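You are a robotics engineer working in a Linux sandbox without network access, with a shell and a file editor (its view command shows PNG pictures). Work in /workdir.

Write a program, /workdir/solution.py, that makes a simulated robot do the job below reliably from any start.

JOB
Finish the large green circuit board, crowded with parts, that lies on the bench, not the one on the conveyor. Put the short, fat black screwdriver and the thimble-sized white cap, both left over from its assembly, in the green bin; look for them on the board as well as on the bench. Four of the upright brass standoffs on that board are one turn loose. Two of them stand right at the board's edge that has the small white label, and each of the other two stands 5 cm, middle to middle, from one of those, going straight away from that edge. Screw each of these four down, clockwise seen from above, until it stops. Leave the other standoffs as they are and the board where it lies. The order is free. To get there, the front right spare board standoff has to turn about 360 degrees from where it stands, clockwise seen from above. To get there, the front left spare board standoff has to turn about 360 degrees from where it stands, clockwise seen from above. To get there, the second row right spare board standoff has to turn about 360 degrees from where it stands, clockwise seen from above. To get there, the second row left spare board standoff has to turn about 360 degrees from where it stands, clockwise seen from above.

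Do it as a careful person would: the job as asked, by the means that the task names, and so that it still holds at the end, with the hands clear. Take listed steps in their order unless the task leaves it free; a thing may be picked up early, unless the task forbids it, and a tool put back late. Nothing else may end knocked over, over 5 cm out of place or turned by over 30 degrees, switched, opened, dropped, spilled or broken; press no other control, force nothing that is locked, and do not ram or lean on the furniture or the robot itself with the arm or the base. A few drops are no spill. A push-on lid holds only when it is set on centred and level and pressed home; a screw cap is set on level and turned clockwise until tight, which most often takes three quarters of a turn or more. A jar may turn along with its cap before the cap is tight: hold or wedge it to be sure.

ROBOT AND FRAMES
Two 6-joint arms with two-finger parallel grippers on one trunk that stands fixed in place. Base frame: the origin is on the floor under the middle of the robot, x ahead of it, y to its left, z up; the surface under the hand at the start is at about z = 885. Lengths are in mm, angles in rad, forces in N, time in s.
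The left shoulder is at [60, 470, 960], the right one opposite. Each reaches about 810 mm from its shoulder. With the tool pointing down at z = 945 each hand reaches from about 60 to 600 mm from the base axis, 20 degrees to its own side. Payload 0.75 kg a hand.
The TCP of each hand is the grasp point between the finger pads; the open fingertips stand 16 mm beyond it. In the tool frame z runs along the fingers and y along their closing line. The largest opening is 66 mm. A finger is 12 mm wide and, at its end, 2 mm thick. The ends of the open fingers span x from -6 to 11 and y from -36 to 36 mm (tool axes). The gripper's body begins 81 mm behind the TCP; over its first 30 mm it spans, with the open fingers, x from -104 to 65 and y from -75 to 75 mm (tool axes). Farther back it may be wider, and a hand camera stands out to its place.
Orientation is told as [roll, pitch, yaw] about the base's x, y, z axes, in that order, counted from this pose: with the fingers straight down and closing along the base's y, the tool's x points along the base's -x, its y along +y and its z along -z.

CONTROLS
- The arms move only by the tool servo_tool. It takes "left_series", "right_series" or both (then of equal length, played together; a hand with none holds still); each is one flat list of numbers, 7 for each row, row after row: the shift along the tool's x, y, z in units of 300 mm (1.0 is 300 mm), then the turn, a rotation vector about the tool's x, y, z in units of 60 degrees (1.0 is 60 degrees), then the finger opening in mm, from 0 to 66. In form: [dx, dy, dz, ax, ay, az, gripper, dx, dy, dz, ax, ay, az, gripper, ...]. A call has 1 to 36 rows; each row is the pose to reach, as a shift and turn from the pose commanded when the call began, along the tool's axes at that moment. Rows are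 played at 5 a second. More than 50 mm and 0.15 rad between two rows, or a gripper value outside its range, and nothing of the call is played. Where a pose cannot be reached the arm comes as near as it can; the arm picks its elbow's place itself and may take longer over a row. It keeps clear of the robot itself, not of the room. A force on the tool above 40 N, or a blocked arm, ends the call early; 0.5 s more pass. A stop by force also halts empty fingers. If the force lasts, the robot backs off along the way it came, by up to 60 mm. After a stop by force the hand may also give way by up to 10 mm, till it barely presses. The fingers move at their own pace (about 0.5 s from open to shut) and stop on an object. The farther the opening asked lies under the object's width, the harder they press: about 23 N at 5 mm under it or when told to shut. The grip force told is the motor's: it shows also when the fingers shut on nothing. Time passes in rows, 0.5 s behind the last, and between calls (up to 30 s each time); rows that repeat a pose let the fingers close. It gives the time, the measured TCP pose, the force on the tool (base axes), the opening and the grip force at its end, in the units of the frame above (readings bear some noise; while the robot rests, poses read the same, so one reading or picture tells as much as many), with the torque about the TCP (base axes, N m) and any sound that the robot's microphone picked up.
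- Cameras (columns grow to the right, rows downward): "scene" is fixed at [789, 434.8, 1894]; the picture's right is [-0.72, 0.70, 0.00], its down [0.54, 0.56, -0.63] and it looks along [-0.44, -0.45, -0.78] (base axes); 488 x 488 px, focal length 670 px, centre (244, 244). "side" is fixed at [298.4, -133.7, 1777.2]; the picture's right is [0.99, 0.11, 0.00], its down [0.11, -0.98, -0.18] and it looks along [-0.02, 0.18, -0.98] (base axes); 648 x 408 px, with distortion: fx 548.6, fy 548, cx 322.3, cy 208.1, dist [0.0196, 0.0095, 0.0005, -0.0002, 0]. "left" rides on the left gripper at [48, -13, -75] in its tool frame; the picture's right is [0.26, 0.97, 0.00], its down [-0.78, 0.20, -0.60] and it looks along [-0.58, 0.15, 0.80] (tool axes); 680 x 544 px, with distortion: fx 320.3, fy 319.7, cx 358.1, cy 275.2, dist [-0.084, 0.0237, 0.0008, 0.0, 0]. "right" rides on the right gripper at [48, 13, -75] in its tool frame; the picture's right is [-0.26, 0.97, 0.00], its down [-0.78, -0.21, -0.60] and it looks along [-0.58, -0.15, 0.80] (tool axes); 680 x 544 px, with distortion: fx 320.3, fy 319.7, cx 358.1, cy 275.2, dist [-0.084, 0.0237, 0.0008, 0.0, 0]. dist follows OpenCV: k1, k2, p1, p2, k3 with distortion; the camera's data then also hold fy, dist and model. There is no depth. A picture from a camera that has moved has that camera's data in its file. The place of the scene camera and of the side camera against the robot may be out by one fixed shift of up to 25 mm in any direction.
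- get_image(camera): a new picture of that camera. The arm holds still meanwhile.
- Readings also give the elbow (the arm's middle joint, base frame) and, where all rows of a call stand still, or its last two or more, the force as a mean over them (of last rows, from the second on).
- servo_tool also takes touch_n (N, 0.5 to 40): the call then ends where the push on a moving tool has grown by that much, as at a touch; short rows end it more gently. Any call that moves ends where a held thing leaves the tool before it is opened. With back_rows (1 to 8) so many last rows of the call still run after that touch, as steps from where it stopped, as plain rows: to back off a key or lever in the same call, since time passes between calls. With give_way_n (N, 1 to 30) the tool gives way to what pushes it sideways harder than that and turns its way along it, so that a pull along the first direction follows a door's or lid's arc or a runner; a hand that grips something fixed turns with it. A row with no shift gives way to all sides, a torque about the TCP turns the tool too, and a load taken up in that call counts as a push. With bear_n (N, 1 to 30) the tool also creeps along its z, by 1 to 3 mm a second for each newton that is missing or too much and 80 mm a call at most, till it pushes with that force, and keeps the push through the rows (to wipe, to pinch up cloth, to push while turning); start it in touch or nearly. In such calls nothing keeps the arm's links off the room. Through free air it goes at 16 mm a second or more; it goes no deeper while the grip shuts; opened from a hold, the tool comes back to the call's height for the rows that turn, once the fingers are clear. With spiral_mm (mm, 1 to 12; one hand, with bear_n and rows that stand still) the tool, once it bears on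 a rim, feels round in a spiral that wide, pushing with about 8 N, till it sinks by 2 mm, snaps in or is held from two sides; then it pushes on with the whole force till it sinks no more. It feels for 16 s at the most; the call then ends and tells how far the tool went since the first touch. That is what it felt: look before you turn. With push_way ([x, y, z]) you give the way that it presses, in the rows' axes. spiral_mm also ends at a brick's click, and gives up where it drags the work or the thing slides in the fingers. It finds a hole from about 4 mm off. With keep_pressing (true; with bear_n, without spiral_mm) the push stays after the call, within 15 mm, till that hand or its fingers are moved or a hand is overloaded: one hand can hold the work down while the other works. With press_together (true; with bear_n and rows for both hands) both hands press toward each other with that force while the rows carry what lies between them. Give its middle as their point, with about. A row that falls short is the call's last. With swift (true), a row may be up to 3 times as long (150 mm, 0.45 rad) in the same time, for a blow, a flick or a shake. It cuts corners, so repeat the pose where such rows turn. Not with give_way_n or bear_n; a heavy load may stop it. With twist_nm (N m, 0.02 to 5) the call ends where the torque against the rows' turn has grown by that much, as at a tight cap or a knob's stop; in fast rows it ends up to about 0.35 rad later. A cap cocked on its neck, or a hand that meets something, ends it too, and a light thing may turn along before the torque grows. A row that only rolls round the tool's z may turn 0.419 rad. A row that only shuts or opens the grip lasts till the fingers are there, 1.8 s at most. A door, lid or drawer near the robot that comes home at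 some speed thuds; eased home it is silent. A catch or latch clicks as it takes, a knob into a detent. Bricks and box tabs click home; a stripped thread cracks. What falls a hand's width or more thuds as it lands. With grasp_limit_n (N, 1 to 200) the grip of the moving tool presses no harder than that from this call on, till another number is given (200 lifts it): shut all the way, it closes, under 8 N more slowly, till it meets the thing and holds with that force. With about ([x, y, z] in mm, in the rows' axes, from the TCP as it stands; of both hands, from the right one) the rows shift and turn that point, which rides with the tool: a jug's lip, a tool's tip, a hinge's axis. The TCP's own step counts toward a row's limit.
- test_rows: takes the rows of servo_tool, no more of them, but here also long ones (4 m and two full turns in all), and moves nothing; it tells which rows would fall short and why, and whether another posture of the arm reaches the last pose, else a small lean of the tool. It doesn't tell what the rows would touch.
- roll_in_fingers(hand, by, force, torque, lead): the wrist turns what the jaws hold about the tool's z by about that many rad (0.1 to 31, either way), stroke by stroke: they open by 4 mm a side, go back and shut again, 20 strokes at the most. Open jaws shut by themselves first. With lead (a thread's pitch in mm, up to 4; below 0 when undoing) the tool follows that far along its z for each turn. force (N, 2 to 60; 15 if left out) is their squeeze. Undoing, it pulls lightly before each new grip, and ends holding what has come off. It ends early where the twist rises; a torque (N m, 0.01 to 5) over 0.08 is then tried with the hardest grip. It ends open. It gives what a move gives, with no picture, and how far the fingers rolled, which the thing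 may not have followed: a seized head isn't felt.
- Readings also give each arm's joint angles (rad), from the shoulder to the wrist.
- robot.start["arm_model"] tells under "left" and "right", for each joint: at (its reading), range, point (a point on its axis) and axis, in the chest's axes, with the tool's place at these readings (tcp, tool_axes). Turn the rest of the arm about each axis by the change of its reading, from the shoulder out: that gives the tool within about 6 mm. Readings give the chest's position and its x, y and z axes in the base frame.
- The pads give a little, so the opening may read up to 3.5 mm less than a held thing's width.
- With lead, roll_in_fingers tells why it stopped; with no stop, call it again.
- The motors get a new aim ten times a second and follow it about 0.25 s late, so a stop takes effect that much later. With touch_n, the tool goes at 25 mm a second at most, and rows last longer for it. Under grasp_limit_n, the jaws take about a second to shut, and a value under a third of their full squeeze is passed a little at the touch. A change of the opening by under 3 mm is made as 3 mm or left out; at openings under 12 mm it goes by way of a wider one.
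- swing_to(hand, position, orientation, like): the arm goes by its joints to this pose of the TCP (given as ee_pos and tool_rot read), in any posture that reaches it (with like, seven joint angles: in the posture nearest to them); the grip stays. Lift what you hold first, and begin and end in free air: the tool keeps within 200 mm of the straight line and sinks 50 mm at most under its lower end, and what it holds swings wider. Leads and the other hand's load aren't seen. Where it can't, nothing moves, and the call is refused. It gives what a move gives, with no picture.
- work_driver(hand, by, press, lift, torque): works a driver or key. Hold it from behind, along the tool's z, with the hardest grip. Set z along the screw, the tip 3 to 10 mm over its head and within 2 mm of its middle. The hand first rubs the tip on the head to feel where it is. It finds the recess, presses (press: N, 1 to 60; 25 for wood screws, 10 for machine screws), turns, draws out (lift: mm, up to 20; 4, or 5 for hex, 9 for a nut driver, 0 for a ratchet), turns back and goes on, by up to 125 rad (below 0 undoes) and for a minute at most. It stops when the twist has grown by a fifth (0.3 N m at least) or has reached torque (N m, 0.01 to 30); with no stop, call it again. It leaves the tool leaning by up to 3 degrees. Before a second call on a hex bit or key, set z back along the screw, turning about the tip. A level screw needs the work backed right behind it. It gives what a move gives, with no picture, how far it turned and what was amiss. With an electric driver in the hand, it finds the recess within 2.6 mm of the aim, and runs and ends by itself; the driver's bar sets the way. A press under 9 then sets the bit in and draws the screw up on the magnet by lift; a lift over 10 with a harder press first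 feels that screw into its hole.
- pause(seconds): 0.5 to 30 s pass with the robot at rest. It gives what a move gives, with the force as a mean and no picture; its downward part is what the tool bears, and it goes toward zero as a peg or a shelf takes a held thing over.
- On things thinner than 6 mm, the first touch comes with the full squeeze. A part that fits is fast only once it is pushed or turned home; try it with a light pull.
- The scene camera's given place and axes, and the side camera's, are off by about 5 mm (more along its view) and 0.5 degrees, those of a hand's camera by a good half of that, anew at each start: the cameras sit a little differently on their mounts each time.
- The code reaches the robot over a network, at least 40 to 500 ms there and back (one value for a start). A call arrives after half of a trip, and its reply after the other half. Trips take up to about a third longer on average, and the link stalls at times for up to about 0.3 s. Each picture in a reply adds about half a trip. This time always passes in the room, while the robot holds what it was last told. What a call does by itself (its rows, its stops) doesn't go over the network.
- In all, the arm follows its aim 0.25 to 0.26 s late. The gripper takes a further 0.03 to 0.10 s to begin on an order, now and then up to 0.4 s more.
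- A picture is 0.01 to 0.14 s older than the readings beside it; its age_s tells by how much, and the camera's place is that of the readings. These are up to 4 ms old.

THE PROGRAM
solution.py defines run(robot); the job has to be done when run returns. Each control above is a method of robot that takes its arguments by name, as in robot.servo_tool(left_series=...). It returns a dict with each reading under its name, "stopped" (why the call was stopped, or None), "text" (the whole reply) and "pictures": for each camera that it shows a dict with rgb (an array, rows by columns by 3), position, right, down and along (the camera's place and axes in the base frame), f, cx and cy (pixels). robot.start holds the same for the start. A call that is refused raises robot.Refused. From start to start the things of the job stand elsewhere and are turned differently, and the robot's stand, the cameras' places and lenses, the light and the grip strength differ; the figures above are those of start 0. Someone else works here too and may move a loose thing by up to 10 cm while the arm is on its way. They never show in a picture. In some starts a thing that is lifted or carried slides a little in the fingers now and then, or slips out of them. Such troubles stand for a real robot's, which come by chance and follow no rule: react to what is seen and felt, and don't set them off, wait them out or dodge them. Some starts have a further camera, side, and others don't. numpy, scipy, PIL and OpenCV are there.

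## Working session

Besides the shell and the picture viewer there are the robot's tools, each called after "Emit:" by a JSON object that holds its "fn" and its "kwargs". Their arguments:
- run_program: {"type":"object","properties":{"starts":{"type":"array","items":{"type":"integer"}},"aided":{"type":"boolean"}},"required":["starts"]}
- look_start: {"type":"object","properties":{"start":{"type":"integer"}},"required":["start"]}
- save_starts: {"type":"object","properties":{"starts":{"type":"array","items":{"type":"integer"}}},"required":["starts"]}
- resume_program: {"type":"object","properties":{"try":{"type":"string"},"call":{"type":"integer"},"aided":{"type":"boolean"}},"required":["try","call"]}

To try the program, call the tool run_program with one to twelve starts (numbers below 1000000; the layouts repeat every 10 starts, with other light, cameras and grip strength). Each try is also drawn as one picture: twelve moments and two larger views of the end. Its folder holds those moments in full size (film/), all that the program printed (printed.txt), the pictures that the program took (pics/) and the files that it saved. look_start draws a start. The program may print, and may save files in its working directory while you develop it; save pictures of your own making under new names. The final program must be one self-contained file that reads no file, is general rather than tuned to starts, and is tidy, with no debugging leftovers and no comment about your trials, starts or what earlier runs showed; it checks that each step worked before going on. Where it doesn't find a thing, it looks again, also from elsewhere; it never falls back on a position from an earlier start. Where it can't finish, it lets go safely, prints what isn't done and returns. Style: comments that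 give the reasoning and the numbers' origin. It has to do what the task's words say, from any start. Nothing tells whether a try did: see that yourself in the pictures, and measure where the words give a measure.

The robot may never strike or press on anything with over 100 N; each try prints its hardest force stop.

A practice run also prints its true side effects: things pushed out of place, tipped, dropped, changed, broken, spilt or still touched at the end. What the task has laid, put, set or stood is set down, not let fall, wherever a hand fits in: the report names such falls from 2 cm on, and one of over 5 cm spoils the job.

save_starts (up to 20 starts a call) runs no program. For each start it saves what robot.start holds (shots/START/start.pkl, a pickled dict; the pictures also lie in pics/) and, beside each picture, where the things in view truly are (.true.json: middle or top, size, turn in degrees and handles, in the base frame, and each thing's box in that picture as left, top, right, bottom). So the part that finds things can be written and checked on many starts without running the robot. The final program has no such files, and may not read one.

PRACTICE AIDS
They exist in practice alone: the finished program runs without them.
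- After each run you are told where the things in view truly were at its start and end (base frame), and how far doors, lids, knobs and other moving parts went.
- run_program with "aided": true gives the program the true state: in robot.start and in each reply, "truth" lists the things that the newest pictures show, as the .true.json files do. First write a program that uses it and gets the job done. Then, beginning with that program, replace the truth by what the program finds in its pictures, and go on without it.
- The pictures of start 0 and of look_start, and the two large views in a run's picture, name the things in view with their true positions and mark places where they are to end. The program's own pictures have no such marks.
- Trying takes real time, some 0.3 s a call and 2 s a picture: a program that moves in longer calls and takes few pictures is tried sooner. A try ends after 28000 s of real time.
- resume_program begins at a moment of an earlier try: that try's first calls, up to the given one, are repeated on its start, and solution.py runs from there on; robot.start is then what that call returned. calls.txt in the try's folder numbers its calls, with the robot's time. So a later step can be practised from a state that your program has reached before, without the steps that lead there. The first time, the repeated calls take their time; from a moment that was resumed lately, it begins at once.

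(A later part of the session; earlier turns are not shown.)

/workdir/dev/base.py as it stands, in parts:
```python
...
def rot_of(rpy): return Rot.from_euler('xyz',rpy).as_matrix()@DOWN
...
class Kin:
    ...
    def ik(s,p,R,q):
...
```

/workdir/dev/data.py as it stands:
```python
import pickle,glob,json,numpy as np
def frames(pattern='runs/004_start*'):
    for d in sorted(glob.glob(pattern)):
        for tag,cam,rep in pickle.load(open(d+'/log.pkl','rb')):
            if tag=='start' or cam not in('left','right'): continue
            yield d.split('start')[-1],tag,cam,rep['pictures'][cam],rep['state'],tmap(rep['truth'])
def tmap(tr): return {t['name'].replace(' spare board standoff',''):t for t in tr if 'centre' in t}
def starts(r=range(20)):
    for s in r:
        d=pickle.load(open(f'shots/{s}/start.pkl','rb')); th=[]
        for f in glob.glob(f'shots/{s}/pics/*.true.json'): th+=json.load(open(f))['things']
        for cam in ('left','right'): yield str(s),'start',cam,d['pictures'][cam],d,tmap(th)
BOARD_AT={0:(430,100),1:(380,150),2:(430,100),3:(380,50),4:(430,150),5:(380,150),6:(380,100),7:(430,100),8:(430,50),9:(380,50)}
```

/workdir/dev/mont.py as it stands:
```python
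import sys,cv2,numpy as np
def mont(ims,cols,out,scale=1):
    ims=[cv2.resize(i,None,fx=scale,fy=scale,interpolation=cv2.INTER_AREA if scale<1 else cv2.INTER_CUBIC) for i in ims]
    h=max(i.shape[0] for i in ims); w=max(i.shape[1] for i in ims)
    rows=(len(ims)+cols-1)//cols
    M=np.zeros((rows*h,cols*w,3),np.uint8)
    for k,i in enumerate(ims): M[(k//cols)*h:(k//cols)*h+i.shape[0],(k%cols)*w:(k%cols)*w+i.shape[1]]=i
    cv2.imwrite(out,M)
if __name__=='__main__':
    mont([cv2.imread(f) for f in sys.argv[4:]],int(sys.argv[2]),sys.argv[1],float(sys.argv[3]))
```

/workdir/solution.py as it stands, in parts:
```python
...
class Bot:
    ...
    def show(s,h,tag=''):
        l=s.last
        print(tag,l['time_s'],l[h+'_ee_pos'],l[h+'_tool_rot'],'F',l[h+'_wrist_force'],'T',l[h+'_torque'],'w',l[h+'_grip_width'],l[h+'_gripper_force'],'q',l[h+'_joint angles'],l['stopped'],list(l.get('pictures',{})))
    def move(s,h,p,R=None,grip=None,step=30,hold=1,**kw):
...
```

View /workdir/v/a.png

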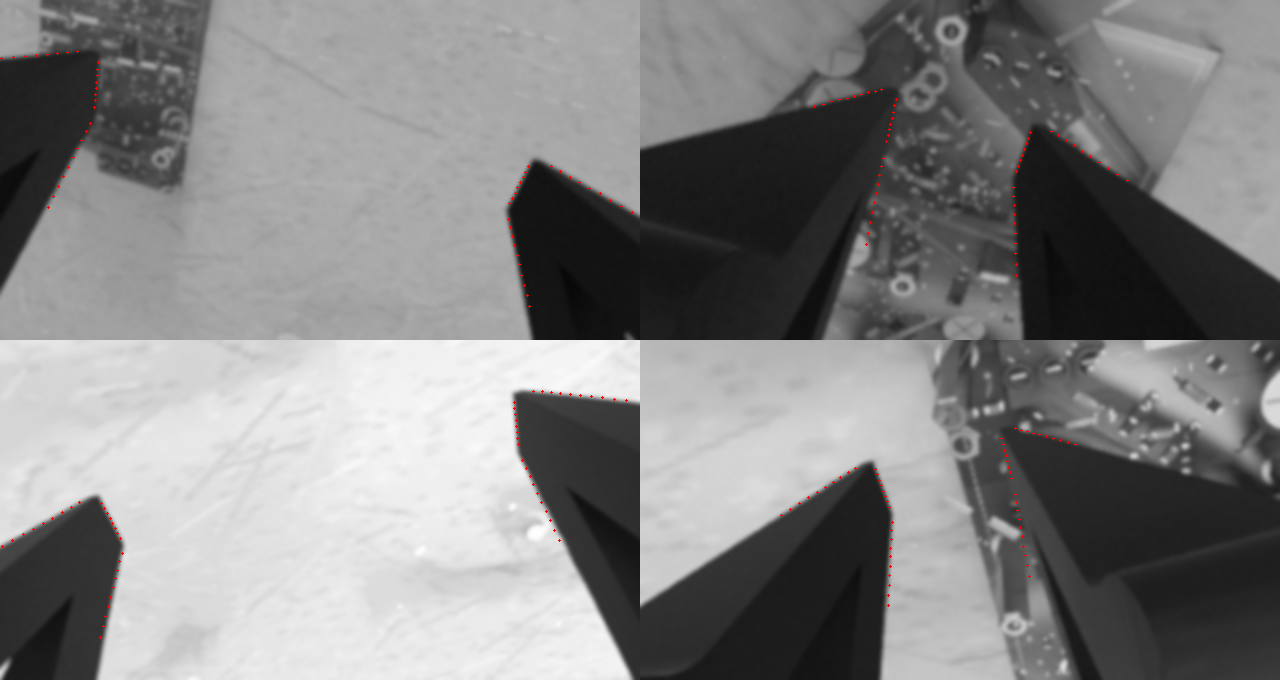

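```bash
cd /workdir
cat > dev/t9.py <<'E'
import pickle,sys,cv2,numpy as np
sys.path.insert(0,'dev')
from base import *
np.set_printoptions(precision=1,suppress=True,linewidth=170)
for r,(run,h) in enumerate([(a,b) for a in ('003_start1','003_start12') for b in ('left','right')]):
    st,out=pickle.load(open(f'runs/{run}/log.pkl','rb'))
    k=Kin(st,h); Q=[];C=[];Q2=[]
    for cmd,rep in out:
        q=np.array(rep[h+'_joint angles'])[k.idx]
        Q.append(q); C.append(k.ik(*cmd[h],q)); Q2.append(k.ik(np.array(rep[h+'_ee_pos']),rot_of(rep[h+'_tool_rot']),q))
    Q,C,Q2=np.array(Q)*1000,np.array(C)*1000,np.array(Q2)*1000; dq=np.diff(Q,axis=0); L=(C-Q)[1:]
    up=[L[dq[:,j]>4,j] for j in range(6)]; dn=[L[dq[:,j]<-4,j] for j in range(6)]
    print('db',np.array([(a.mean()-b.mean())/2 for a,b in zip(up,dn)]),'mid',np.array([(a.mean()+b.mean())/2 for a,b in zip(up,dn)]),'sd',np.array([(a.std()+b.std())/2 for a,b in zip(up,dn)]))
    if r==0:
        print(np.c_[C-C[0],Q-C[0],Q2-Q][15:28])
        print(np.array([np.r_[cmd[h][0],np.array(rep[h+'_ee_pos'])-cmd[h][0]] for cmd,rep in out[15:28]]))
E
python3 dev/t9.py
```

```text
db [ 2.9 16.8  5.6  2.4  3.5  3.2] mid [-1.1 -4.8 -4.1 -0.1  2.6 -2.5] sd [3.1 4.  5.3 3.  4.6 3.3]
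[[ -11.8  -31.3   23.8   12.8    7.1  -21.    -3.3  -14.7   24.4    6.3    2.1  -11.7   -0.4    0.7    1.1   -0.8   -1.7    2.1]
 [  15.6   12.2    1.3  -40.8  -14.2    9.    15.7   -0.7   15.4  -37.7  -17.9    5.3   -0.3    0.3   -0.2   -1.1    1.2    0.1]
 [  -0.4   -6.2   17.1   -1.5  -13.9   -0.7    8.7   -0.7   15.4   -7.7  -18.9    5.3   -0.5    0.4    0.2   -0.5   -0.8    1.1]
 [ -11.7    1.6   -4.     8.5    3.2  -18.8   -3.3   -0.7    7.4    2.3   -3.9   -8.7   -1.7   -0.2   -0.5    1.4    1.3    0.2]
 [  13.3   -4.5    2.    -7.4   -1.5   25.1   11.7   -0.7    5.4   -5.7   -3.9   26.3   -0.6    0.     0.9    0.9    0.9   -0.6]
 [  10.    -0.4    6.6   -1.5   -6.4   21.2   11.7   -0.7    5.4   -2.7   -4.9   28.3    1.2   -0.6    1.    -1.7   -1.2   -0.8]
 [   9.6   -3.1   12.    -6.   -10.9    4.7   11.7   -0.7    5.4   -5.7  -10.9   10.3    0.2   -0.     0.6    0.3    1.1    0.3]
 [   2.6   -9.    17.9   -6.8  -18.6   -6.5    8.7   -0.7    7.4   -7.7  -11.9   -1.7   -0.8    0.6   -1.8    0.9    0.5    0.5]
 [   2.3   19.7  -15.9   -2.9    8.5   -1.2    8.7   15.3  -13.6   -5.7    5.1    5.3   -1.3    0.    -1.4   -1.2   -0.8   -1. ]
 [  -9.7   -0.     7.8    5.7  -15.2  -20.4   -3.3   15.3    0.4    4.3  -13.9  -16.7   -2.1   -1.9    1.1    0.6   -1.9    0.6]
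 [  -9.7   -0.     7.8    5.7  -15.2  -20.4   -5.3   13.3    0.4    4.3  -13.9  -16.7   -0.4   -0.8    2.6    0.6   -2.4    0.2]
 [  -9.7   -0.     7.8    5.7  -15.2  -20.4   -5.3   13.3    1.4    4.3  -13.9  -16.7   -0.3    0.3   -0.1   -0.7   -0.4    0.6]
 [-121.   319.1 -370.    -0.1   51.  -121.  -115.3  299.3 -352.6    2.3   42.1 -114.7   -0.4    1.4   -1.9    0.3    2.8   -1.2]]
[[ 295.2  207.8 1024.1    0.3   -2.4   -6.6]
 [ 304.   199.1 1015.3   -2.6    2.5    0.5]
 [ 299.2  201.6 1017.2   -0.1   -2.6   -1.7]
 [ 302.2  201.4 1020.6   -2.2    0.2   -2.3]
 [ 297.2  198.1 1021.    -0.1    0.6   -2.6]
 [ 297.3  198.  1018.2   -0.4   -0.2    0.4]
 [ 297.7  199.2 1017.6    0.2   -1.7    0.9]
 [ 299.6  201.1 1017.9   -0.1   -2.8    0.5]
 [ 302.   197.4 1017.6   -0.6   -1.     1.3]
 [ 302.6  200.7 1017.7    0.5   -2.7   -3. ]
 [ 302.6  200.7 1017.7    0.4   -2.4   -3.1]
 [ 302.6  200.7 1017.7    0.6   -2.3   -3. ]
 [ 400.   170.  1000.    -4.2   -0.2    3.7]]
db [ 2.1 16.7  6.7  1.7  3.3  2.6] mid [ 3.   2.2 -5.6 -6.2  2.6  2.3] sd [2.8 5.6 6.7 3.3 4.2 3.7]
db [ 2.1 15.3  6.4  1.9  3.6  3.2] mid [ 1.8 -2.  -4.9 -5.3  1.6  1.5] sd [2.1 4.2 3.7 2.8 3.4 3.5]
db [ 2.  16.   6.6  2.5  3.4  2.7] mid [ 2.5 -2.  -1.9 -3.9 -0.   1.8] sd [2.1 3.2 3.2 2.7 2.8 2.4]
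```

```bash
cd /workdir; mkdir -p src; cat > src/a_geom.py <<'E'
import itertools

import cv2
import numpy as np
from scipy.optimize import least_squares
from scipy.spatial.transform import Rotation

BENCH = 885.0
UP = np.array([0.0, 0.0, 1.0])
DOWN = np.diag([-1.0, 1.0, -1.0])
TIP = 16.5
OPEN = 66.0

BOARD_HALF = np.array([128.0, 114.0])
STANDOFF_TOP = BENCH + 32.5
STANDOFFS = np.array([
    [-119.0, -107.8], [-116.0, 47.0], [-66.0, -106.3], [-66.0, 52.0], [-89.0, -36.1],
    [-15.6, 49.9], [-12.0, -36.1], [-24.0, 108.0], [17.0, 108.0], [102.0, -107.8], [98.9, 43.2]])


class Trouble(Exception):
    """A step did not work and could not be mended on the spot."""


def turn(vector):
    return cv2.Rodrigues(np.asarray(vector, float))[0]


def turn_vector(matrix):
    return Rotation.from_matrix(matrix).as_rotvec()


def heading(angle):
    return np.array([np.cos(angle), np.sin(angle), 0.0])


def norm(v):
    return np.linalg.norm(v, axis=-1)


def grid(centre, half, step, z):
    t = np.arange(-half, half + step / 2, step)
    x, y = np.meshgrid(centre[0] + t, centre[1] + t, indexing="ij")
    return np.dstack([x, y, np.full_like(x, z)])


class Place:
    """Where something lies on the bench and how it is turned."""

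    def __init__(self, xy, yaw=0.0):
        self.xy, self.yaw = np.array(xy[:2], float), float(yaw)

    def world(self, points):
        return np.asarray(points, float) @ turn(UP * self.yaw).T + [*self.xy, 0.0]

    def local(self, points):
        return (np.asarray(points, float) - [*self.xy, 0.0]) @ turn(UP * self.yaw)


class View:
    def __init__(self, picture):
        self.K = np.array([[picture["f"], 0, picture["cx"]], [0, picture["fy"], picture["cy"]], [0, 0, 1.0]])
        self.dist = np.array(picture["dist"], float)
        axes = np.column_stack([picture["right"], picture["down"], picture["along"]])
        self.R = Rotation.from_matrix(axes).as_matrix()
        self.c = np.array(picture["position"], float)
        self.rgb = picture["rgb"].astype(np.float32)
        pixels = self.rgb[::4, ::4].reshape(-1, 3)
        high, low = pixels.max(1), pixels.min(1)
        pale = pixels[(low >= 0.7 * high) & (low >= 0.6 * np.percentile(low, 97))]
        self.image = self.rgb / np.maximum(np.median(pale if len(pale) else pixels, 0), 1.0)

    def project(self, points):
        cam = (np.asarray(points, float) - self.c) @ self.R
        depth = np.maximum(cam[..., 2], 1e-3)
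        x, y = cam[..., 0] / depth, cam[..., 1] / depth
        r2 = np.minimum(x * x + y * y, 4.0)
        k1, k2, p1, p2, k3 = self.dist
        gain = 1 + r2 * (k1 + r2 * (k2 + r2 * k3))
        u = x * gain + 2 * p1 * x * y + p2 * (r2 + 2 * x * x)
        v = y * gain + 2 * p2 * x * y + p1 * (r2 + 2 * y * y)
        return np.stack([self.K[0, 0] * u + self.K[0, 2], self.K[1, 1] * v + self.K[1, 2]], -1)

    def on_plane(self, pixels, z):
        pixels = np.asarray(pixels, float).reshape(-1, 1, 2)
        flat = cv2.undistortPointsIter(pixels, self.K, self.dist, None, None, (3, 20, 1e-4))[:, 0]
        rays = np.column_stack([flat, np.ones(len(flat))]) @ self.R.T
        return self.c + rays * ((z - self.c[2]) / np.minimum(rays[:, 2], -1e-3))[:, None]


def sample(image, pixels, how=cv2.INTER_LINEAR):
    pixels = np.clip(pixels, -9, 9999).astype(np.float32)
    return cv2.remap(image, pixels[..., 0], pixels[..., 1], how)


def shifted(image, rows, columns):
    return cv2.warpAffine(image, np.float32([[1, 0, -columns], [0, 1, -rows]]), image.shape[1::-1])

E
cat > src/b_board.py <<'E'

def standoff_tops(board):
    return board.world(np.column_stack([STANDOFFS, np.full(len(STANDOFFS), STANDOFF_TOP)]))


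def find_rings(view, centre, half, step=0.4):
    plane = grid(centre, half, step, STANDOFF_TOP)
    flat = sample(view.image, view.project(plane), cv2.INTER_CUBIC)
    light = cv2.GaussianBlur(0.6 * flat[..., 0] + 0.4 * flat[..., 1], (0, 0), 0.35 / step)
    yellow = flat[..., 0] - flat[..., 2]
    darkest, ring, brass = np.full_like(light, np.inf), np.zeros_like(light), np.zeros_like(light)
    for angle in np.arange(12) * np.pi / 6:
        offset = 2.3 / step * heading(angle)[:2]
        there = shifted(light, *offset)
        darkest = np.minimum(darkest, there)
        ring += there / 12
        brass += shifted(yellow, *offset) / 12
    score = (darkest - light) / (ring + 0.1)
    peaks = ((score == cv2.dilate(score, np.ones((9, 9)))) & (score > 0.1) & (ring > 0.55)
             & (brass > 0.04 * ring) & (brass < 0.5 * ring))
    found, hole, span = [], ring - light, np.arange(-3, 4)
    for i, j in np.argwhere(peaks[3:-3, 3:-3]) + 3:
        weight = hole[i - 3:i + 4, j - 3:j + 4]
        weight = np.maximum(weight - 0.6 * weight.max(), 0)
        middle = np.array([weight.sum(1) @ span, weight.sum(0) @ span, 0]) / weight.sum()
        found.append((score[i, j] * ring[i, j], plane[i, j] + step * middle))
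    found.sort(key=lambda item: -item[0])
    return view.project(np.array([point for _, point in found[:30]]).reshape(-1, 3))


def pair_up(view, tops, rings, tolerance):
    if not len(rings):
        return np.zeros(0, int), rings
    apart = norm(view.on_plane(rings, STANDOFF_TOP)[None] - tops[:, None])
    seen = np.nonzero(apart.min(1) < tolerance)[0]
    return seen, rings[apart.argmin(1)[seen]]


def align(view, points, pixels, angle, shift):
    R, c = view.R, view.c

    def misfit(x):
        view.R, view.c = turn(x[:3]) @ R, c + x[3:]
        return np.r_[(view.project(points) - pixels).ravel() / 0.4, x[:3] / angle, x[3:] / shift]

    return misfit(least_squares(misfit, np.zeros(6), x_scale=[0.01] * 3 + [1.0] * 3, loss="soft_l1").x)


def recognise_board(view):
    rings = find_rings(view, view.on_plane([[view.K[0, 2], 170]], STANDOFF_TOP)[0], 280, 0.5)
    if len(rings) < 5:
        return None
    seen = view.on_plane(rings, STANDOFF_TOP) @ [1, 1j, 0]
    model = STANDOFFS @ [1, 1j]
    i, j = np.triu_indices(len(seen), 1)
    k, l = np.array(list(itertools.permutations(range(len(model)), 2))).T
    factor = (seen[j] - seen[i])[:, None] / (model[l] - model[k])
    a, b = np.nonzero(np.abs(np.abs(factor) - 1) < 0.15)
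    factor = factor[a, b]
    origin = seen[i[a]] - factor * model[k[b]]
    apart = np.abs((origin[:, None] + factor[:, None] * model)[..., None] - seen)
    votes = np.maximum(0, 1 - (apart.min(2) / 7) ** 2).sum(1)
    R, c, best = view.R, view.c, None
    for guess in np.argsort(-votes)[:10]:
        board = Place([origin[guess].real, origin[guess].imag], np.angle(factor[guess]))
        tops = standoff_tops(board)
        which = np.nonzero(apart[guess].min(1) < 4)[0]
        pixels = rings[apart[guess].argmin(1)[which]]
        for tolerance in (4.0, 1.5, 0.7):
            if len(which) < 3:
                break
            view.R, view.c = R, c
            align(view, tops[which], pixels, 0.06, 30.0)
            which, pixels = pair_up(view, tops, rings, tolerance)
        plausible = norm(turn_vector(view.R @ R.T)[:2]) < 0.2 and abs(view.c[2] - c[2]) < 35
        if plausible and len(which) >= (len(best[1]) + 1 if best else 5):
            best = board, which, pixels
    view.R, view.c = R, c
    return best

E
cat > src/c_arm.py <<'E'

DEAD_BAND = np.array([2.3, 16.0, 6.3, 2.1, 3.5, 3.0]) * 1e-3
CALIBRATION_SPREAD = np.r_[0.1, 0.015, 0.02, 0.06, 0.04, 0.06, 50, 50, 5, 4, 4, 5, 0.005, 0.005, 0.005]
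JOINTS = [0, 1, 3, 4, 5, 6]


def finger_outline(width):
    points, ahead = [], []
    for side in (-1, 1):
        near = np.array([8.3, side * (width / 2 + 0.15), TIP])
        far = near - [10.0, 0, 0]
        for start, way, steps, sense in (
                (near, np.array([-1.0, 0, 0]), np.linspace(1.5, 8.5, 8), 1),
                (far, np.array([-0.15, 0, -1]), np.linspace(2, 7, 4), 1),
                (near + [0, side * 1.5, 0], np.array([0.2, side * 0.43, -1]), np.linspace(2, 18, 10), -1)):
            points += [start + t * way for t in steps]
            ahead += [start + (t + 0.01 * sense * side) * way for t in steps]
    return np.array(points), np.array(ahead)


class Arm:
    def __init__(self, robot, side):
        self.robot, self.side, self.state = robot, side, robot.start
        model = robot.start["arm_model"][side]
        chest, origin = np.array(robot.start["chest axes"]).T, np.array(robot.start["chest position"])
        self.q0 = np.array(model["at"])[JOINTS]
        self.limits = np.array(model["range"])[JOINTS]
        self.pivots = np.array(model["point"])[JOINTS] @ chest.T + origin
        self.axes = np.array(model["axis"])[JOINTS] @ chest.T
        self.axes /= norm(self.axes)[:, None]
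        self.p0 = chest @ model["tcp"] + origin
        self.R0 = Rotation.from_matrix(chest @ np.array(model["tool_axes"]).T).as_matrix()
        self.start_view = View(robot.start["pictures"][side])
        self.mount_R = self.R0.T @ self.start_view.R
        self.mount_c = self.R0.T @ (self.start_view.c - self.p0)
        self.q, self.lag, self.grip = self.q0.copy(), np.zeros(6), OPEN
        self.errors = np.zeros(15)
        self.prior, self.spread = np.zeros(15), CALIBRATION_SPREAD.copy()
        self.sightings, self.backdrop, self.hidden = [], [], None

    def chain(self, q):
        R, t, axes, pivots = np.eye(3), np.zeros(3), [], []
        for axis, pivot, angle in zip(self.axes, self.pivots, q - self.q0):
            axes.append(R @ axis)
            pivots.append(R @ pivot + t)
            step = turn(axis * angle)
            R, t = R @ step, t + R @ (pivot - step @ pivot)
        p = R @ self.p0 + t
        return p, R @ self.R0, np.vstack([np.cross(axes, p - pivots).T, np.transpose(axes)])

    def unchain(self, p, R, q):
        weight = np.r_[[1 / 300] * 3, [1.0] * 3]
        for _ in range(40):
            p1, R1, jacobian = self.chain(q)
            error = np.r_[p - p1, turn_vector(R @ R1.T)] * weight
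            if norm(error) < 1e-5:
                return q
            jacobian = jacobian * weight[:, None]
            step = np.linalg.solve(jacobian.T @ jacobian + 1e-4 * np.eye(6), jacobian.T @ error)
            q = q + step * min(1.0, 0.5 / max(np.abs(step).max(), 1e-9))
        return None

    def pose(self, q=None):
        p, R, _ = self.chain((self.q if q is None else q) + self.errors[:6])
        return p + self.errors[6:9], R

    def joints_for(self, p, R, seed=None):
        if seed is None:
            out = p[:2] - self.shoulder()[:2]
            seed = np.array([-np.sign(self.shoulder()[1]) * np.arctan2(out[1], out[0]), 0.3, 1.2, 0, 1.6, 0])
            seed[5] = turn_vector(self.pose(seed)[1].T @ R)[2] * np.sign(self.axes[5] @ self.R0[:, 2])
        q = self.unchain(p - self.errors[6:9], R, seed + self.errors[:6])
        if q is None:
            return None
        q = q - self.errors[:6]
        inside = np.all((q > self.limits[:, 0] + 0.05) & (q < self.limits[:, 1] - 0.05))
        return q if inside else None

    def shoulder(self):
        return self.pivots[1] + self.errors[6:9]

    def call(self, control, **arguments):
        reply = getattr(self.robot, control)(**arguments)
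        self.state = reply
        R = Rotation.from_euler("xyz", self.reading("tool_rot")).as_matrix() @ DOWN
        q = self.reading("joint angles")[JOINTS]
        exact = self.unchain(self.reading("ee_pos"), R, q)
        self.q = q if exact is None else exact
        return reply

    def reading(self, name):
        return np.array(self.state[f"{self.side}_{name}"])

    def play(self, path, rest=1, **options):
        p0, R0, _ = self.chain(self.q + self.lag)
        rows, held, lag, aim = [], self.q.copy(), self.lag, self.q + self.lag
        for q in path:
            moving = np.abs(q - held) > 0.002
            lag = np.where(moving, np.sign(q - held) * DEAD_BAND, lag)
            held = np.where(moving, q, held)
            aim = q + lag
            p, R, _ = self.chain(aim)
            rows.append([*(R0.T @ (p - p0) / 300), *(turn_vector(R0.T @ R) / (np.pi / 3)), self.grip])
        rows += rows[-1:] * rest
        reply = self.call("servo_tool", **{f"{self.side}_series": np.ravel(rows).tolist()}, **options)
        self.lag = np.zeros(6) if reply["stopped"] else np.clip(aim - self.q, -1.3 * DEAD_BAND, 1.3 * DEAD_BAND)
        return reply["stopped"]

    def move(self, p, R=None, grip=None, step=25.0, **options):
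        start, start_R = self.pose()
        p, R = np.asarray(p, float), start_R if R is None else R
        goal = self.joints_for(p, R)
        if goal is None:
            raise Trouble(f"the {self.side} hand cannot reach {np.round(p)}")
        if grip is not None:
            self.grip = float(grip)
        swing = max(norm(turn_vector(start_R.T @ R)), abs(goal[5] - self.q[5]))
        count = int(np.ceil(max(norm(p - start) / step, swing / 0.09, 1)))
        path = []
        for s in np.arange(1, count + 1) / count:
            q = self.q + s * (goal - self.q)
            straight = self.joints_for(start + s * (p - start), self.pose(q)[1], q)
            path.append(q if straight is None else straight)
        for first in range(0, count, 30):
            stopped = self.play(path[first:first + 30], **options)
            if stopped:
                return stopped
        return None

    def place_camera(self, view, q):
        p, R = self.pose(q)
        view.c = p + R @ (self.mount_c + self.errors[9:12])
        view.R = R @ turn(self.errors[12:]) @ self.mount_R

    def look(self):
        view = View(self.robot.get_image(camera=self.side)["pictures"][self.side])
        R = view.R @ self.mount_R.T
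        q = self.unchain(view.c - R @ self.mount_c, R, self.q)
        view.q = self.q = self.q if q is None else q
        self.place_camera(view, view.q)
        return view

    def calibrate(self):
        def misfit(errors):
            self.errors = errors
            parts = [(errors - self.prior) / self.spread]
            for view, points, pixels in self.sightings:
                self.place_camera(view, view.q)
                parts.append((view.project(points) - pixels).ravel() / 0.7)
            return np.concatenate(parts)

        return misfit(least_squares(misfit, self.errors, x_scale=self.spread, loss="soft_l1", f_scale=3).x)

    def find_fingers(self, views):
        grey = cv2.GaussianBlur(np.max([view.image.mean(2) for view in views], 0), (0, 0), 0.7)
        view = views[0]
        view.R, view.c = self.mount_R, self.mount_c
        points, ahead = finger_outline(float(self.reading("grip_width")))
        along = view.project(ahead) - view.project(points)
        outward = along[:, ::-1] * [-1, 1] / norm(along)[:, None]
        shift = np.zeros(3)
        for reach, step, gap in ((13.0, 1.0, 3.0), (1.5, 0.15, 1.2)):
            t = np.arange(-reach, reach + step / 2, step)
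            shifts = shift + np.array(list(itertools.product(t, t, t)))
            pixels = view.project(points - shifts[:, None])
            outer, inner = (np.minimum(sample(grey, pixels + s * gap * outward), 1.0) for s in (1, -1))
            contrast = (outer - inner).mean(1)
            shift = shifts[contrast.argmax()]
        self.place_camera(view, view.q)
        self.prior[9:12], self.spread[9:12] = shift, [0.3, 0.3, 0.5]
        self.errors[9:12] = shift
        self.hidden = cv2.dilate(cv2.morphologyEx((grey < 0.4).astype(np.uint8), cv2.MORPH_OPEN, np.ones((5, 5))), np.ones((7, 7)))
        return contrast.max()

    def posture(self, point, yaw=None, lean=0.0):
        out = np.append(point[:2] - self.shoulder()[:2], 0)
        if yaw is None:
            yaw = np.arctan2(out[1], out[0])
        return turn(np.cross(out / norm(out), UP) * lean) @ turn(UP * yaw) @ DOWN

    def vantage(self, point, distance, roll=0.0, lean=0.0):
        out = point[:2] - self.shoulder()[:2]
        for lean in np.arange(lean, 1.05, 0.05):
            R = self.posture(point, np.arctan2(out[1], out[0]) + roll, lean)
            p = point - distance * R[:, 2]
            q = self.joints_for(p, R)
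            if q is not None and q[2] > 0.95:
                return p, R
        raise Trouble(f"the {self.side} hand cannot look at {np.round(point)}")

    def park(self):
        p = self.pose()[0]
        if p[2] < BENCH + 100:
            self.move([p[0], p[1], BENCH + 110])
        spot = self.shoulder() + [230, -0.25 * self.shoulder()[1], 110]
        self.move(spot, self.posture(spot, 0.0))

E
cat > dev/e4.py <<'E'

import pickle
np.set_printoptions(precision=2,suppress=True,linewidth=200)
def tm(rep): return {t['name'].replace(' spare board standoff',''):t for t in rep.get('truth',[]) if 'centre' in t}
def calib(arm,board,other):
    other.park(); views=[]; ok=False
    mid=board.world([-40,0,BENCH+20]); s=1 if arm.side=='left' else -1
    for off,d,roll,lean in (([-40,0],170,0,0.2),([-50,0],140,1.0*s,0.1),([-60,-30*s],110,-0.7*s,0.0),([-40,200*s],150,0.6*s,0.0)):
        arm.move(*arm.vantage(board.world([*off,BENCH+20]),d,roll,lean)); v=arm.look(); views.append(v)
        tops=standoff_tops(board)
        if not arm.sightings:
            m=recognise_board(v)
            if m is None: print('no board'); continue
            which,px=m[1:]
        else: which,px=pair_up(v,tops,find_rings(v,board.xy,170),6)
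        if len(which): arm.sightings.append((v,tops[which],px)); r=arm.calibrate()
        print(arm.side,len(which),np.degrees(arm.errors[:6]),arm.errors[6:12],np.abs(r[15:]).max())
    print('fingers',arm.find_fingers(views),arm.errors[9:12]); r=arm.calibrate()
    print(arm.side,np.degrees(arm.errors[:6]),arm.errors[6:12],np.abs(r[15:]).max())
def fix(arm,board):
    v=arm.look(); tops=standoff_tops(board); which,px=pair_up(v,tops,find_rings(v,board.xy,170),4)
    R0,c0=v.R,v.c; p,R=arm.pose()
    if len(which): align(v,tops[which],px,0.008,1.5)
    E=v.R@R0.T; return v.c+E@(p-c0),E@R,which
def run(robot):
    L,Rr=Arm(robot,'left'),Arm(robot,'right')
    T=tm(robot.start); board=Place(T['spare circuit board']['centre'],0)
    calib(L,board,Rr); calib(Rr,board,L)
    for k in (0,2,1,3):
        top=standoff_tops(board)[k]; arm=min((L,Rr),key=lambda a:norm(top[:2]-a.shoulder()[:2])); (Rr if arm is L else L).park()
        R=arm.posture(top); print('standoff',k,arm.side,arm.joints_for(top,R))
        arm.move(top+[0,0,70],R,grip=20); bias=np.zeros(3)
        for h in (35,26,26,26,4,4,4):
            st=arm.move(top+[0,0,h]-bias,R,step=10); p,Rt,which=fix(arm,board); bias=p-arm.pose()[0]
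            print('  h',h,'err',p-top,'tilt',np.degrees(turn_vector(Rt@R.T)),'bias',bias,which,'F',arm.reading('wrist_force'),st)
        rep=arm.call('roll_in_fingers',hand=arm.side,by=7.5,force=15,lead=0.5); arm.lag*=0
        print(rep['text'] if k==0 else [l for l in rep['text'].split('\n') if not l.startswith(('left','right','chest'))],rep['stopped'])
        arm.grip=float(arm.reading('grip_width')); p,Rt,which=fix(arm,board); print('  after',p-top,arm.grip,arm.q)
        arm.move(arm.pose()[0]+[0,0,50],step=10)
E
cat src/*.py dev/e4.py > solution.py; python3 - <<'E'
import sys; sys.path.insert(0,'/workdir'); sys.path.insert(0,'/workdir/dev')
from solution import *
from data import *
import time
t=time.time(); o=[]
for s,tag,cam,pic,st,tr in starts():
    m=recognise_board(View(pic)); o.append((s,cam,len(m[1]),np.round(m[0].xy-BOARD_AT[int(s)%10]).tolist(),round(np.degrees(m[0].yaw))) if m else None)
print(o,time.time()-t)
class R: start=pickle.load(open('shots/0/start.pkl','rb'))
for h in ('left','right'):
    a=Arm(R,h); print(a.mount_c,a.joints_for(*a.pose())-a.q, a.joints_for(*a.vantage(np.array([400,100,900.]),170,1.0)))
E
```

```text
[('0', 'left', 10, [10.0, 5.0], -2), None, ('1', 'left', 8, [3.0, -7.0], 0), None, ('2', 'left', 7, [-3.0, -2.0], 1), None, ('3', 'left', 8, [-4.0, 5.0], 1), None, ('4', 'left', 10, [4.0, 11.0], 5), None, ('5', 'left', 8, [11.0, 27.0], -3), None, ('6', 'left', 9, [-8.0, -11.0], 1), None, ('7', 'left', 8, [-8.0, 6.0], 2), None, ('8', 'left', 10, [-17.0, -19.0], 5), None, ('9', 'left', 8, [-18.0, -1.0], 0), ('9', 'right', 6, [3.0, -20.0], 1), ('10', 'left', 9, [7.0, -1.0], -3), None, ('11', 'left', 10, [-1.0, -7.0], 0), None, ('12', 'left', 9, [-0.0, -6.0], 1), None, ('13', 'left', 10, [-5.0, -1.0], 1), None, ('14', 'left', 10, [-2.0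, 12.0], 5), None, ('15', 'left', 9, [-0.0, 28.0], -3), None, ('16', 'left', 7, [-4.0, -11.0], 1), None, ('17', 'left', 9, [-7.0, 5.0], 3), None, ('18', 'left', 6, [-5.0, -18.0], 5), None, ('19', 'left', 9, [-15.0, 2.0], 0), None] 13.754292249679565
[ 48.29 -12.21 -74.07] [ 0. -0.  0. -0. -0. -0.] [0.83 0.4  0.99 0.   1.65 1.  ]
[ 48.38  12.49 -74.78] [ 0. -0.  0. -0. -0. -0.] [ 1.03  0.46  1.03 -0.    1.15 -1.  ]
```

Emit:
{"fn": "run_program", "kwargs": {"starts": [0], "aided": true}}

```text
start 0: the program crashed; ended at 107 s after 56 calls; force stops 0; side effects: bench board was pushed out of place; picture: runs/005_start0/film.png
truly, at the start (base frame, mm): stubby screwdriver middle [460.0, 70.0, 903.0], turned -90.0 degrees; green pass bin top [353.0, -125.0, 888.0], turned 13.0 degrees; front right spare board standoff middle [311.0, -8.0, 903.0], turned to 1080.0 degrees (shut 0.0, open 1440.0); front left spare board standoff middle [314.0, 147.0, 903.0], turned to 1080.0 degrees (shut 0.0, open 1440.0); second row right spare board standoff middle [364.0, -6.0, 903.0], turned to 1080.0 degrees (shut 0.0, open 1440.0); second row left spare board standoff middle [364.0, 152.0, 903.0], turned to 1080.0 degrees (shut 0.0, open 1440.0); white dust cap middle [493.0, -75.0, 894.0], turned 72.0 degrees; green pass bin middle [354.0, -125.0, 907.0], turned 13.0 degrees; second row middle spare board standoff middle [341.0, 64.0, 902.0], turned to 1440.0 degrees (shut 0.0, open 1440.0); third row left spare board standoff middle [414.0, 150.0, 902.0], turned to 1440.0 degrees (shut 0.0, open 1440.0); third row right spare board standoff middle [418.0, 64.0, 902.0], turned to 1440.0 degrees (shut 0.0, open 1440.0); left edge near spare board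 standoff middle [406.0, 208.0, 902.0], turned to 1440.0 degrees (shut 0.0, open 1440.0); spare circuit board middle [430.0, 100.0, 902.0], turned -90.0 degrees; left edge far spare board standoff middle [447.0, 208.0, 902.0], turned to 1440.0 degrees (shut 0.0, open 1440.0); rear right spare board standoff middle [532.0, -8.0, 902.0], turned to 1440.0 degrees (shut 0.0, open 1440.0); rear left spare board standoff middle [529.0, 143.0, 902.0], turned to 1440.0 degrees (shut 0.0, open 1440.0)
truly, at the end (base frame, mm): stubby screwdriver middle [475.0, -2.0, 903.0], turned -117.0 degrees; green pass bin top [345.0, -135.0, 888.0], turned 12.0 degrees; front right spare board standoff middle [307.0, -2.0, 902.0], turned to 1167.0 degrees (shut 0.0, open 1440.0); front left spare board standoff middle [382.0, 133.0, 903.0], turned to 1080.0 degrees (shut 0.0, open 1440.0); second row right spare board standoff middle [354.0, -25.0, 903.0], turned to 1080.0 degrees (shut 0.0, open 1440.0); second row left spare board standoff middle [428.0, 114.0, 903.0], turned to 1080.0 degrees (shut 0.0, open 1440.0); white dust cap middle [474.0, -115.0, 894.0], turned 82.0 degrees; second row middle spare board standoff middle [367.0, 47.0, 902.0], turned to 1440.0 degrees (shut 0.0, open 1440.0); third row right spare board standoff middle [435.0, 11.0, 902.0], turned to 1440.0 degrees (shut 0.0, open 1440.0); spare circuit board middle [462.0, 37.0, 902.0], turned -118.0 degrees; green pass bin middle [347.0, -135.0, 907.0], turned 12.0 degrees; third row left spare board standoff middle [472.0, 89.0, 902.0], turned to 1440.0 degrees (shut 0.0, open 1440.0); rear right spare board standoff middle [502.0, -105.0, 902.0], turned to 1440.0 degrees (shut 0.0, open 1440.0); left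 edge near spare board standoff middle [492.0, 144.0, 902.0], turned to 1440.0 degrees (shut 0.0, open 1440.0); left edge far spare board standoff middle [528.0, 125.0, 902.0], turned to 1440.0 degrees (shut 0.0, open 1440.0); rear left spare board standoff middle [570.0, 29.0, 902.0], turned to 1440.0 degrees (shut 0.0, open 1440.0)
truly, parts that move: front right spare board standoff turns from 0 (shut) to 1440 (open) degrees: 1080 at the start, 1080 to 1167 on the way, 1167 at the end; front left spare board standoff turns from 0 (shut) to 1440 (open) degrees: 1080 at the start, 1080 to 1080 on the way, 1080 at the end; second row right spare board standoff turns from 0 (shut) to 1440 (open) degrees: 1080 at the start, 1080 to 1080 on the way, 1080 at the end; second row left spare board standoff turns from 0 (shut) to 1440 (open) degrees: 1080 at the start, 1080 to 1080 on the way, 1080 at the end; second row middle spare board standoff turns from 0 (shut) to 1440 (open) degrees: 1440 at the start, 1440 to 1440 on the way, 1440 at the end; third row left spare board standoff turns from 0 (shut) to 1440 (open) degrees: 1440 at the start, 1440 to 1440 on the way, 1440 at the end; third row right spare board standoff turns from 0 (shut) to 1440 (open) degrees: 1440 at the start, 1440 to 1440 on the way, 1440 at the end; left edge near spare board standoff turns from 0 (shut) to 1440 (open) degrees: 1440 at the start, 1440 to 1440 on the way, 1440 at the end
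2]
left_elbow: [19.9, 491.0, 1261.9]
right_ee_pos: [307.8, -11.0, 920.9]
right_tool_rot: [-0.047, 0.011, -1.166]
right_wrist_force: [4.4, 7.8, 3.1]
right_mean force: [3.85, 6.73, 2.86]
right_torque: [-0.36, 0.25, -0.02]
right_grip_width: 13.6
right_gripper_force: 0.4
right_joint angles: [1.061, 0.656, 0.0, 1.051, 0.038, 1.464, 2.222]
right_elbow: [172.0, -269.0, 1161.1]
chest position: [-0.1, -0.0, 959.9]
chest axes: [[1.0, 0.0, 0.0], [0.0, 1.0, 0.0], [0.0, 0.0, 1.0]]
fingers rolled: 1.658
strokes: 4
stopped: it turns too hard, or the strokes slip, at about 0.77 N m it turns too hard, or the strokes slip, at about 0.77 N m
  after [-4.48  0.56  1.22] 13.6 [1.06 0.66 1.05 0.04 1.46 2.22]
standoff 2 right [ 0.97  0.8   0.79  0.03  1.57 -0.01]
  h 35 err [-0.29 -0.05 26.78] tilt [-0.83  0.45  0.07] bias [0. 0. 0.] [] F [21.5 31.6  5.1] None
  h 26 err [ 0.94 -0.15 23.22] tilt [-0.09  0.08  0.06] bias [0. 0. 0.] [] F [21.3 30.6  4.7] None
  h 26 err [ 0.4  -1.3  23.73] tilt [-0.28  0.21  0.05] bias [ 0.  0. -0.] [] F [ 7.7 11.7 -2.2] None
  h 26 err [ 1.78  0.77 30.32] tilt [ 0.38 -0.35  0.07] bias [0. 0. 0.] [] F [12.8 18.1  1. ] None
  h 4 err [-0.47 -0.02  5.41] tilt [ 0.24 -0.27  0.15] bias [0. 0. 0.] [] F [ 1.7  0.8 -5.3] None
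  h 4 err [-0.74  0.84  7.25] tilt [ 0.43 -0.18 -0.14] bias [0. 0. 0.] [] F [-13.7 -19.   -3.9] None
  h 4 err [-0.99  0.77  6.11] tilt [ 0.01  0.06 -0.15] bias [ 0.  0. -0.] [] F [-18.6 -25.5  -7.1] None
['time_s: 104.3', 'fingers rolled: 0.0', 'strokes: 0', 'stopped: the jaws are shut, and hold nothing'] the jaws are shut, and hold nothing
  after [-0.68  0.8   6.03] 0.0 [ 0.98  0.8   0.77  0.03  1.59 -0.01]
Traceback (most recent call last):
  File "solution.py", line 405, in run
    top=standoff_tops(board)[k]; arm=min((L,Rr),key=lambda a:norm(top[:2]-a.shoulder()[:2])); (Rr if arm is L else L).park()
                                                                                              ~~~~~~~~~~~~~~~~~~~~~~~~~~~~^^
  File "solution.py", line 372, in park
    self.move([p[0], p[1], BENCH + 110])
    ~~~~~~~~~^^^^^^^^^^^^^^^^^^^^^^^^^^^
  File "solution.py", line 292, in move
    raise Trouble(f"the {self.side} hand cannot reach {np.round(p)}")
<run_path>.Trouble: the right hand cannot reach [364.  -6. 995.]
```

```bash
cd /workdir; head -26 runs/005_start0/printed.txt | cut -c1-200; grep -n roll runs/005_start0/calls.txt
```

```text
left 9 [-1.17 -0.07 -0.15  1.92 -0.85  0.91] [-6.39 -0.1  -0.22  0.06 -0.02  0.21] 0.4283090330877875
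left 7 [-2.04  0.05 -0.22  2.34 -0.91 -0.  ] [-10.71  -4.99   0.17   1.23   1.05  -0.18] 0.47104156595894764
left 4 [-0.76  0.03 -0.14  2.11 -1.1   1.27] [-4.02  1.94  0.    0.74  0.88 -0.59] 0.6373066130182029
left 3 [-1.08  0.11 -0.2   2.25 -1.01  0.95] [-5.27  0.48  0.06  0.91  0.48 -0.92] 0.537523936457254
fingers 0.60059494 [ 1.   -0.15  0.1 ]
left [-1.01 -0.02 -0.24  2.31 -0.85  0.97] [-4.23  0.72 -0.26  0.97 -0.07  0.07] 0.46809126189210865
right 5 [-0.17 -0.06 -0.12 -1.21 -0.56  0.01] [-12.54   5.84  -0.07   0.03   0.09   0.05] 0.3328776562608482
right 5 [ 0.06 -0.06 -0.29 -1.71 -1.28  0.32] [-11.15   1.32  -1.45   1.82   2.87   1.23] 8.307841628629262
right 6 [ 0.37  0.51 -0.37 -1.87 -1.54  0.69] [-8.26  0.05  0.78  2.43  2.85 -2.02] 8.525747042932851
right 4 [ 0.51  0.84 -1.1  -1.7  -1.27  0.69] [-7.13 -2.54 -0.71  2.19  2.72 -2.4 ] 11.115591933338303
fingers 0.54037297 [ 2.7  4.  -1.7]
right [ 0.72  0.74 -1.01 -1.58 -1.02  0.7 ] [-3.83 -2.79  0.06  2.68  3.82 -1.75] 10.893265407118358
standoff 0 right [ 1.06  0.66  1.05  0.03  1.45 -0.01]
  h 35 err [ 0.27  0.86 31.02] tilt [-0.36  0.05  0.02] bias [-0.06  0.16  0.86] [0 4] F [14.9 25.9  3.8] None
  h 26 err [-0.16  0.43 23.05] tilt [-0.1  -0.   -0.07] bias [-0.25  0.11  0.79] [0 4] F [14.1 25.6  2.5] None
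  h 26 err [-0.33  0.11 24.46] tilt [-0.02 -0.07 -0.01] bias [-0.2  -0.05  0.9 ] [0 4] F [13.6 26.1  2.7] None
  h 26 err [-0.37 -0.01 24.58] tilt [-0.03 -0.07 -0.04] bias [-0.14  0.03  0.81] [0 4] F [12.8 23.   1.8] None
  h 4 err [-0.34  0.89  8.47] tilt [ 0.73 -0.32 -0.13] bias [-0.21  0.04  0.65] [0 4] F [2.8 4.9 6.5] None
  h 4 err [-0.64  0.21  3.23] tilt [ 0.22 -0.06 -0.31] bias [-0.26  0.07  0.67] [0 4] F [-4.  -7.1  1. ] None
  h 4 err [-0.17 -0.47  2.94] tilt [ 0.08  0.03 -0.39] bias [-0.24  0.1   0.61] [0 4] F [ -7.7 -12.   -1.7] None
time_s: 80.5
left_ee_pos: [285.6, 359.0, 1070.2]
left_tool_rot: [0.044, -0.005, -0.037]
left_wrist_force: [2.1, 0.0, 0.3]
left_mean force: [2.1, -1.07, 0.04]
left_torque: [-0.06, 0.0, 0.07]
35:35 80.5 s roll_in_fingers
54:54 104.3 s roll_in_fingers
```

View /workdir/runs/005_start0/film.png

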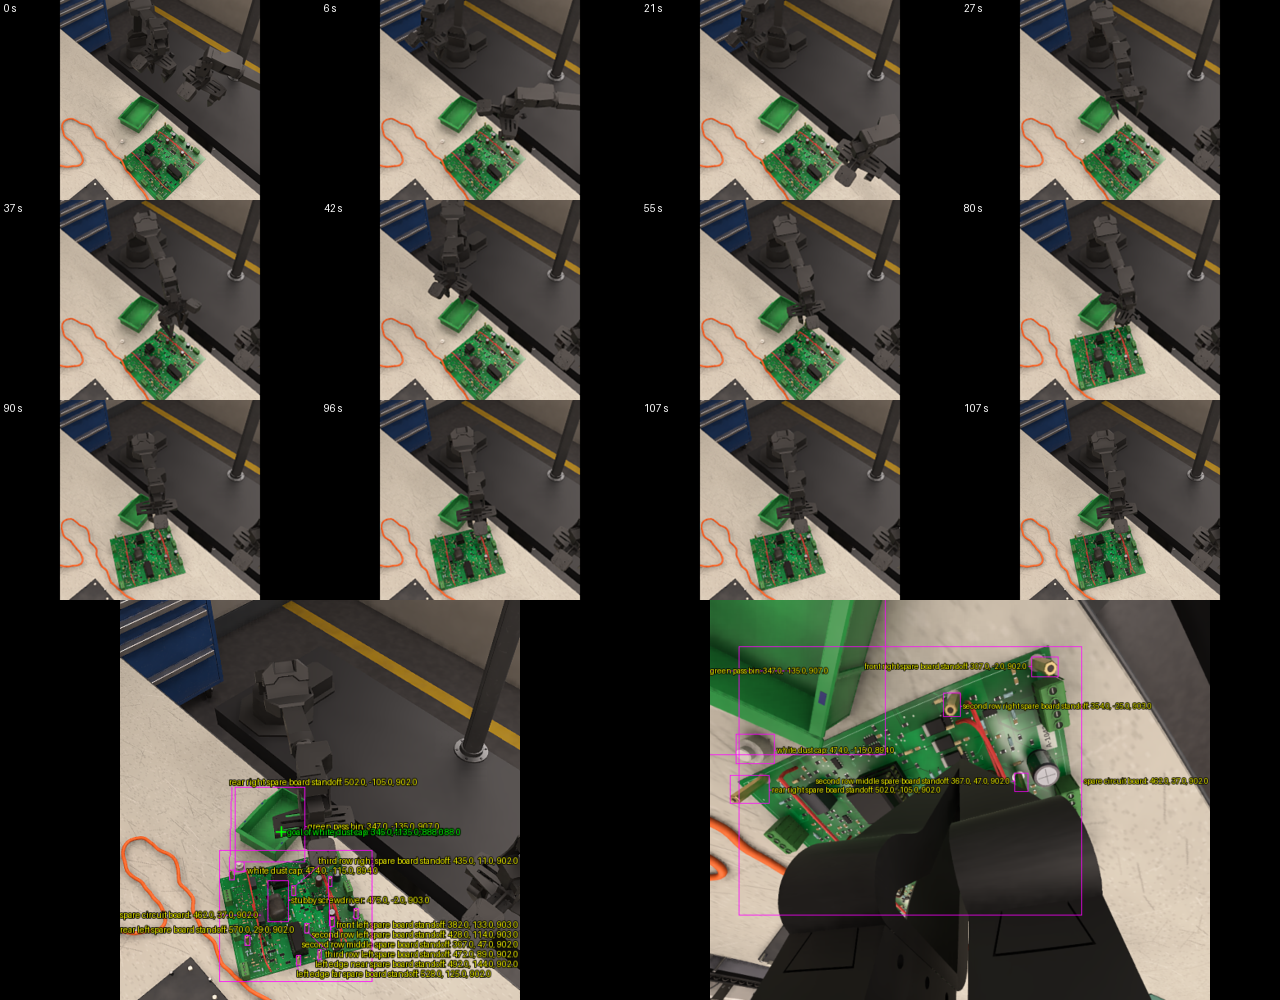

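```bash
cd /workdir; cat src/*.py > dev/lib.py; cat > dev/t10.py <<'E'
import sys; sys.path.insert(0,'dev')
from lib import *
from data import *
from mont import mont
V=[]
for s,tag,cam,pic,st,tr in list(frames()):
    if tag not in('survey','board','s2l','sfl','s2r','sd_hi','park'): continue
    v=View(pic); m=recognise_board(v)
    if not m: continue
    b=Place(BOARD_AT[int(s)%10]); align(v,standoff_tops(b)[m[1]],m[2],.1,40); v.c=v.c-[*b.xy,0]; v.rgb=None; v.tag=(s,tag,cam); V.append(v)
print(len(V)); pickle.dump(V,open('dev/views.pkl','wb'))
Z=np.arange(886,922,1.); C=[]; col=[]
for z in Z:
    G=grid([0,0],135,.5,z); S=[]; 
    for v in V:
        im=sample(v.image,v.project(G)); im=np.sqrt(np.maximum(im,0)); S.append(im)
    S=np.array(S); ok=(S.sum(3)>0)
    S[~ok]=np.nan; d=np.sort(S,0); n=ok.sum(0); med=np.take_along_axis(d,(n//2)[None,...,None].repeat(3,3),0)[0]
    e=np.minimum(np.abs(S-med).sum(3),.5); C.append(cv2.GaussianBlur(np.nan_to_num(np.nanmean(e,0),nan=1).astype(np.float32),(0,0),3)); col.append(np.nan_to_num(med))
k=np.argmin(C,0); H=Z[k]; O=np.take_along_axis(np.array(col),k[None,...,None],0)[0]**2
pickle.dump((H,O),open('dev/height.pkl','wb'))
a=(O[...,::-1]*200).clip(0,255).astype(np.uint8); h=cv2.applyColorMap(((H-886)*7).astype(np.uint8),cv2.COLORMAP_TURBO)
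ims=[cv2.resize(i,None,fx=1.7,fy=1.7) for i in (a,h)]
for im in ims:
    for t in range(-120,121,20):
        p=int((t+135)*2*1.7); cv2.putText(im,str(t),(p-10,12),0,.4,(0,0,0)); cv2.putText(im,str(t),(0,p+4),0,.4,(0,0,0)); cv2.line(im,(p,14),(p,22),(0,0,0)); cv2.line(im,(30,p),(38,p),(0,0,0))
mont(ims,2,'v/a.png')
for n,(x,y) in dict(block=(-118,-85),block2=(-118,75),cap=(-115,27),cap2=(-107,-45),cap3=(-68,37),wire=(-74,-95),wire2=(-76,55),sd=(30,0),relay=(15,-75),conn=(18,60),grey=(60,5)).items():
    i,j=int((x+135)*2),int((y+135)*2); print(n,np.percentile(H[i-3:i+4,j-3:j+4],[25,50,75]))
E
time python3 dev/t10.py 2>&1 | grep -v -i warn
```

```text
39
block [910. 910. 910.]
block2 [909. 909. 909.]
cap [910. 910. 910.]
cap2 [911. 912. 912.]
cap3 [913. 913. 914.]
wire [904. 904. 904.]
wire2 [894. 909. 913.]
sd [889. 891. 893.]
relay [897. 899. 900.]
conn [905. 906. 906.]
grey [897. 898. 899.]
real	0m56.512s
user	0m57.329s
sys	0m5.794s
```

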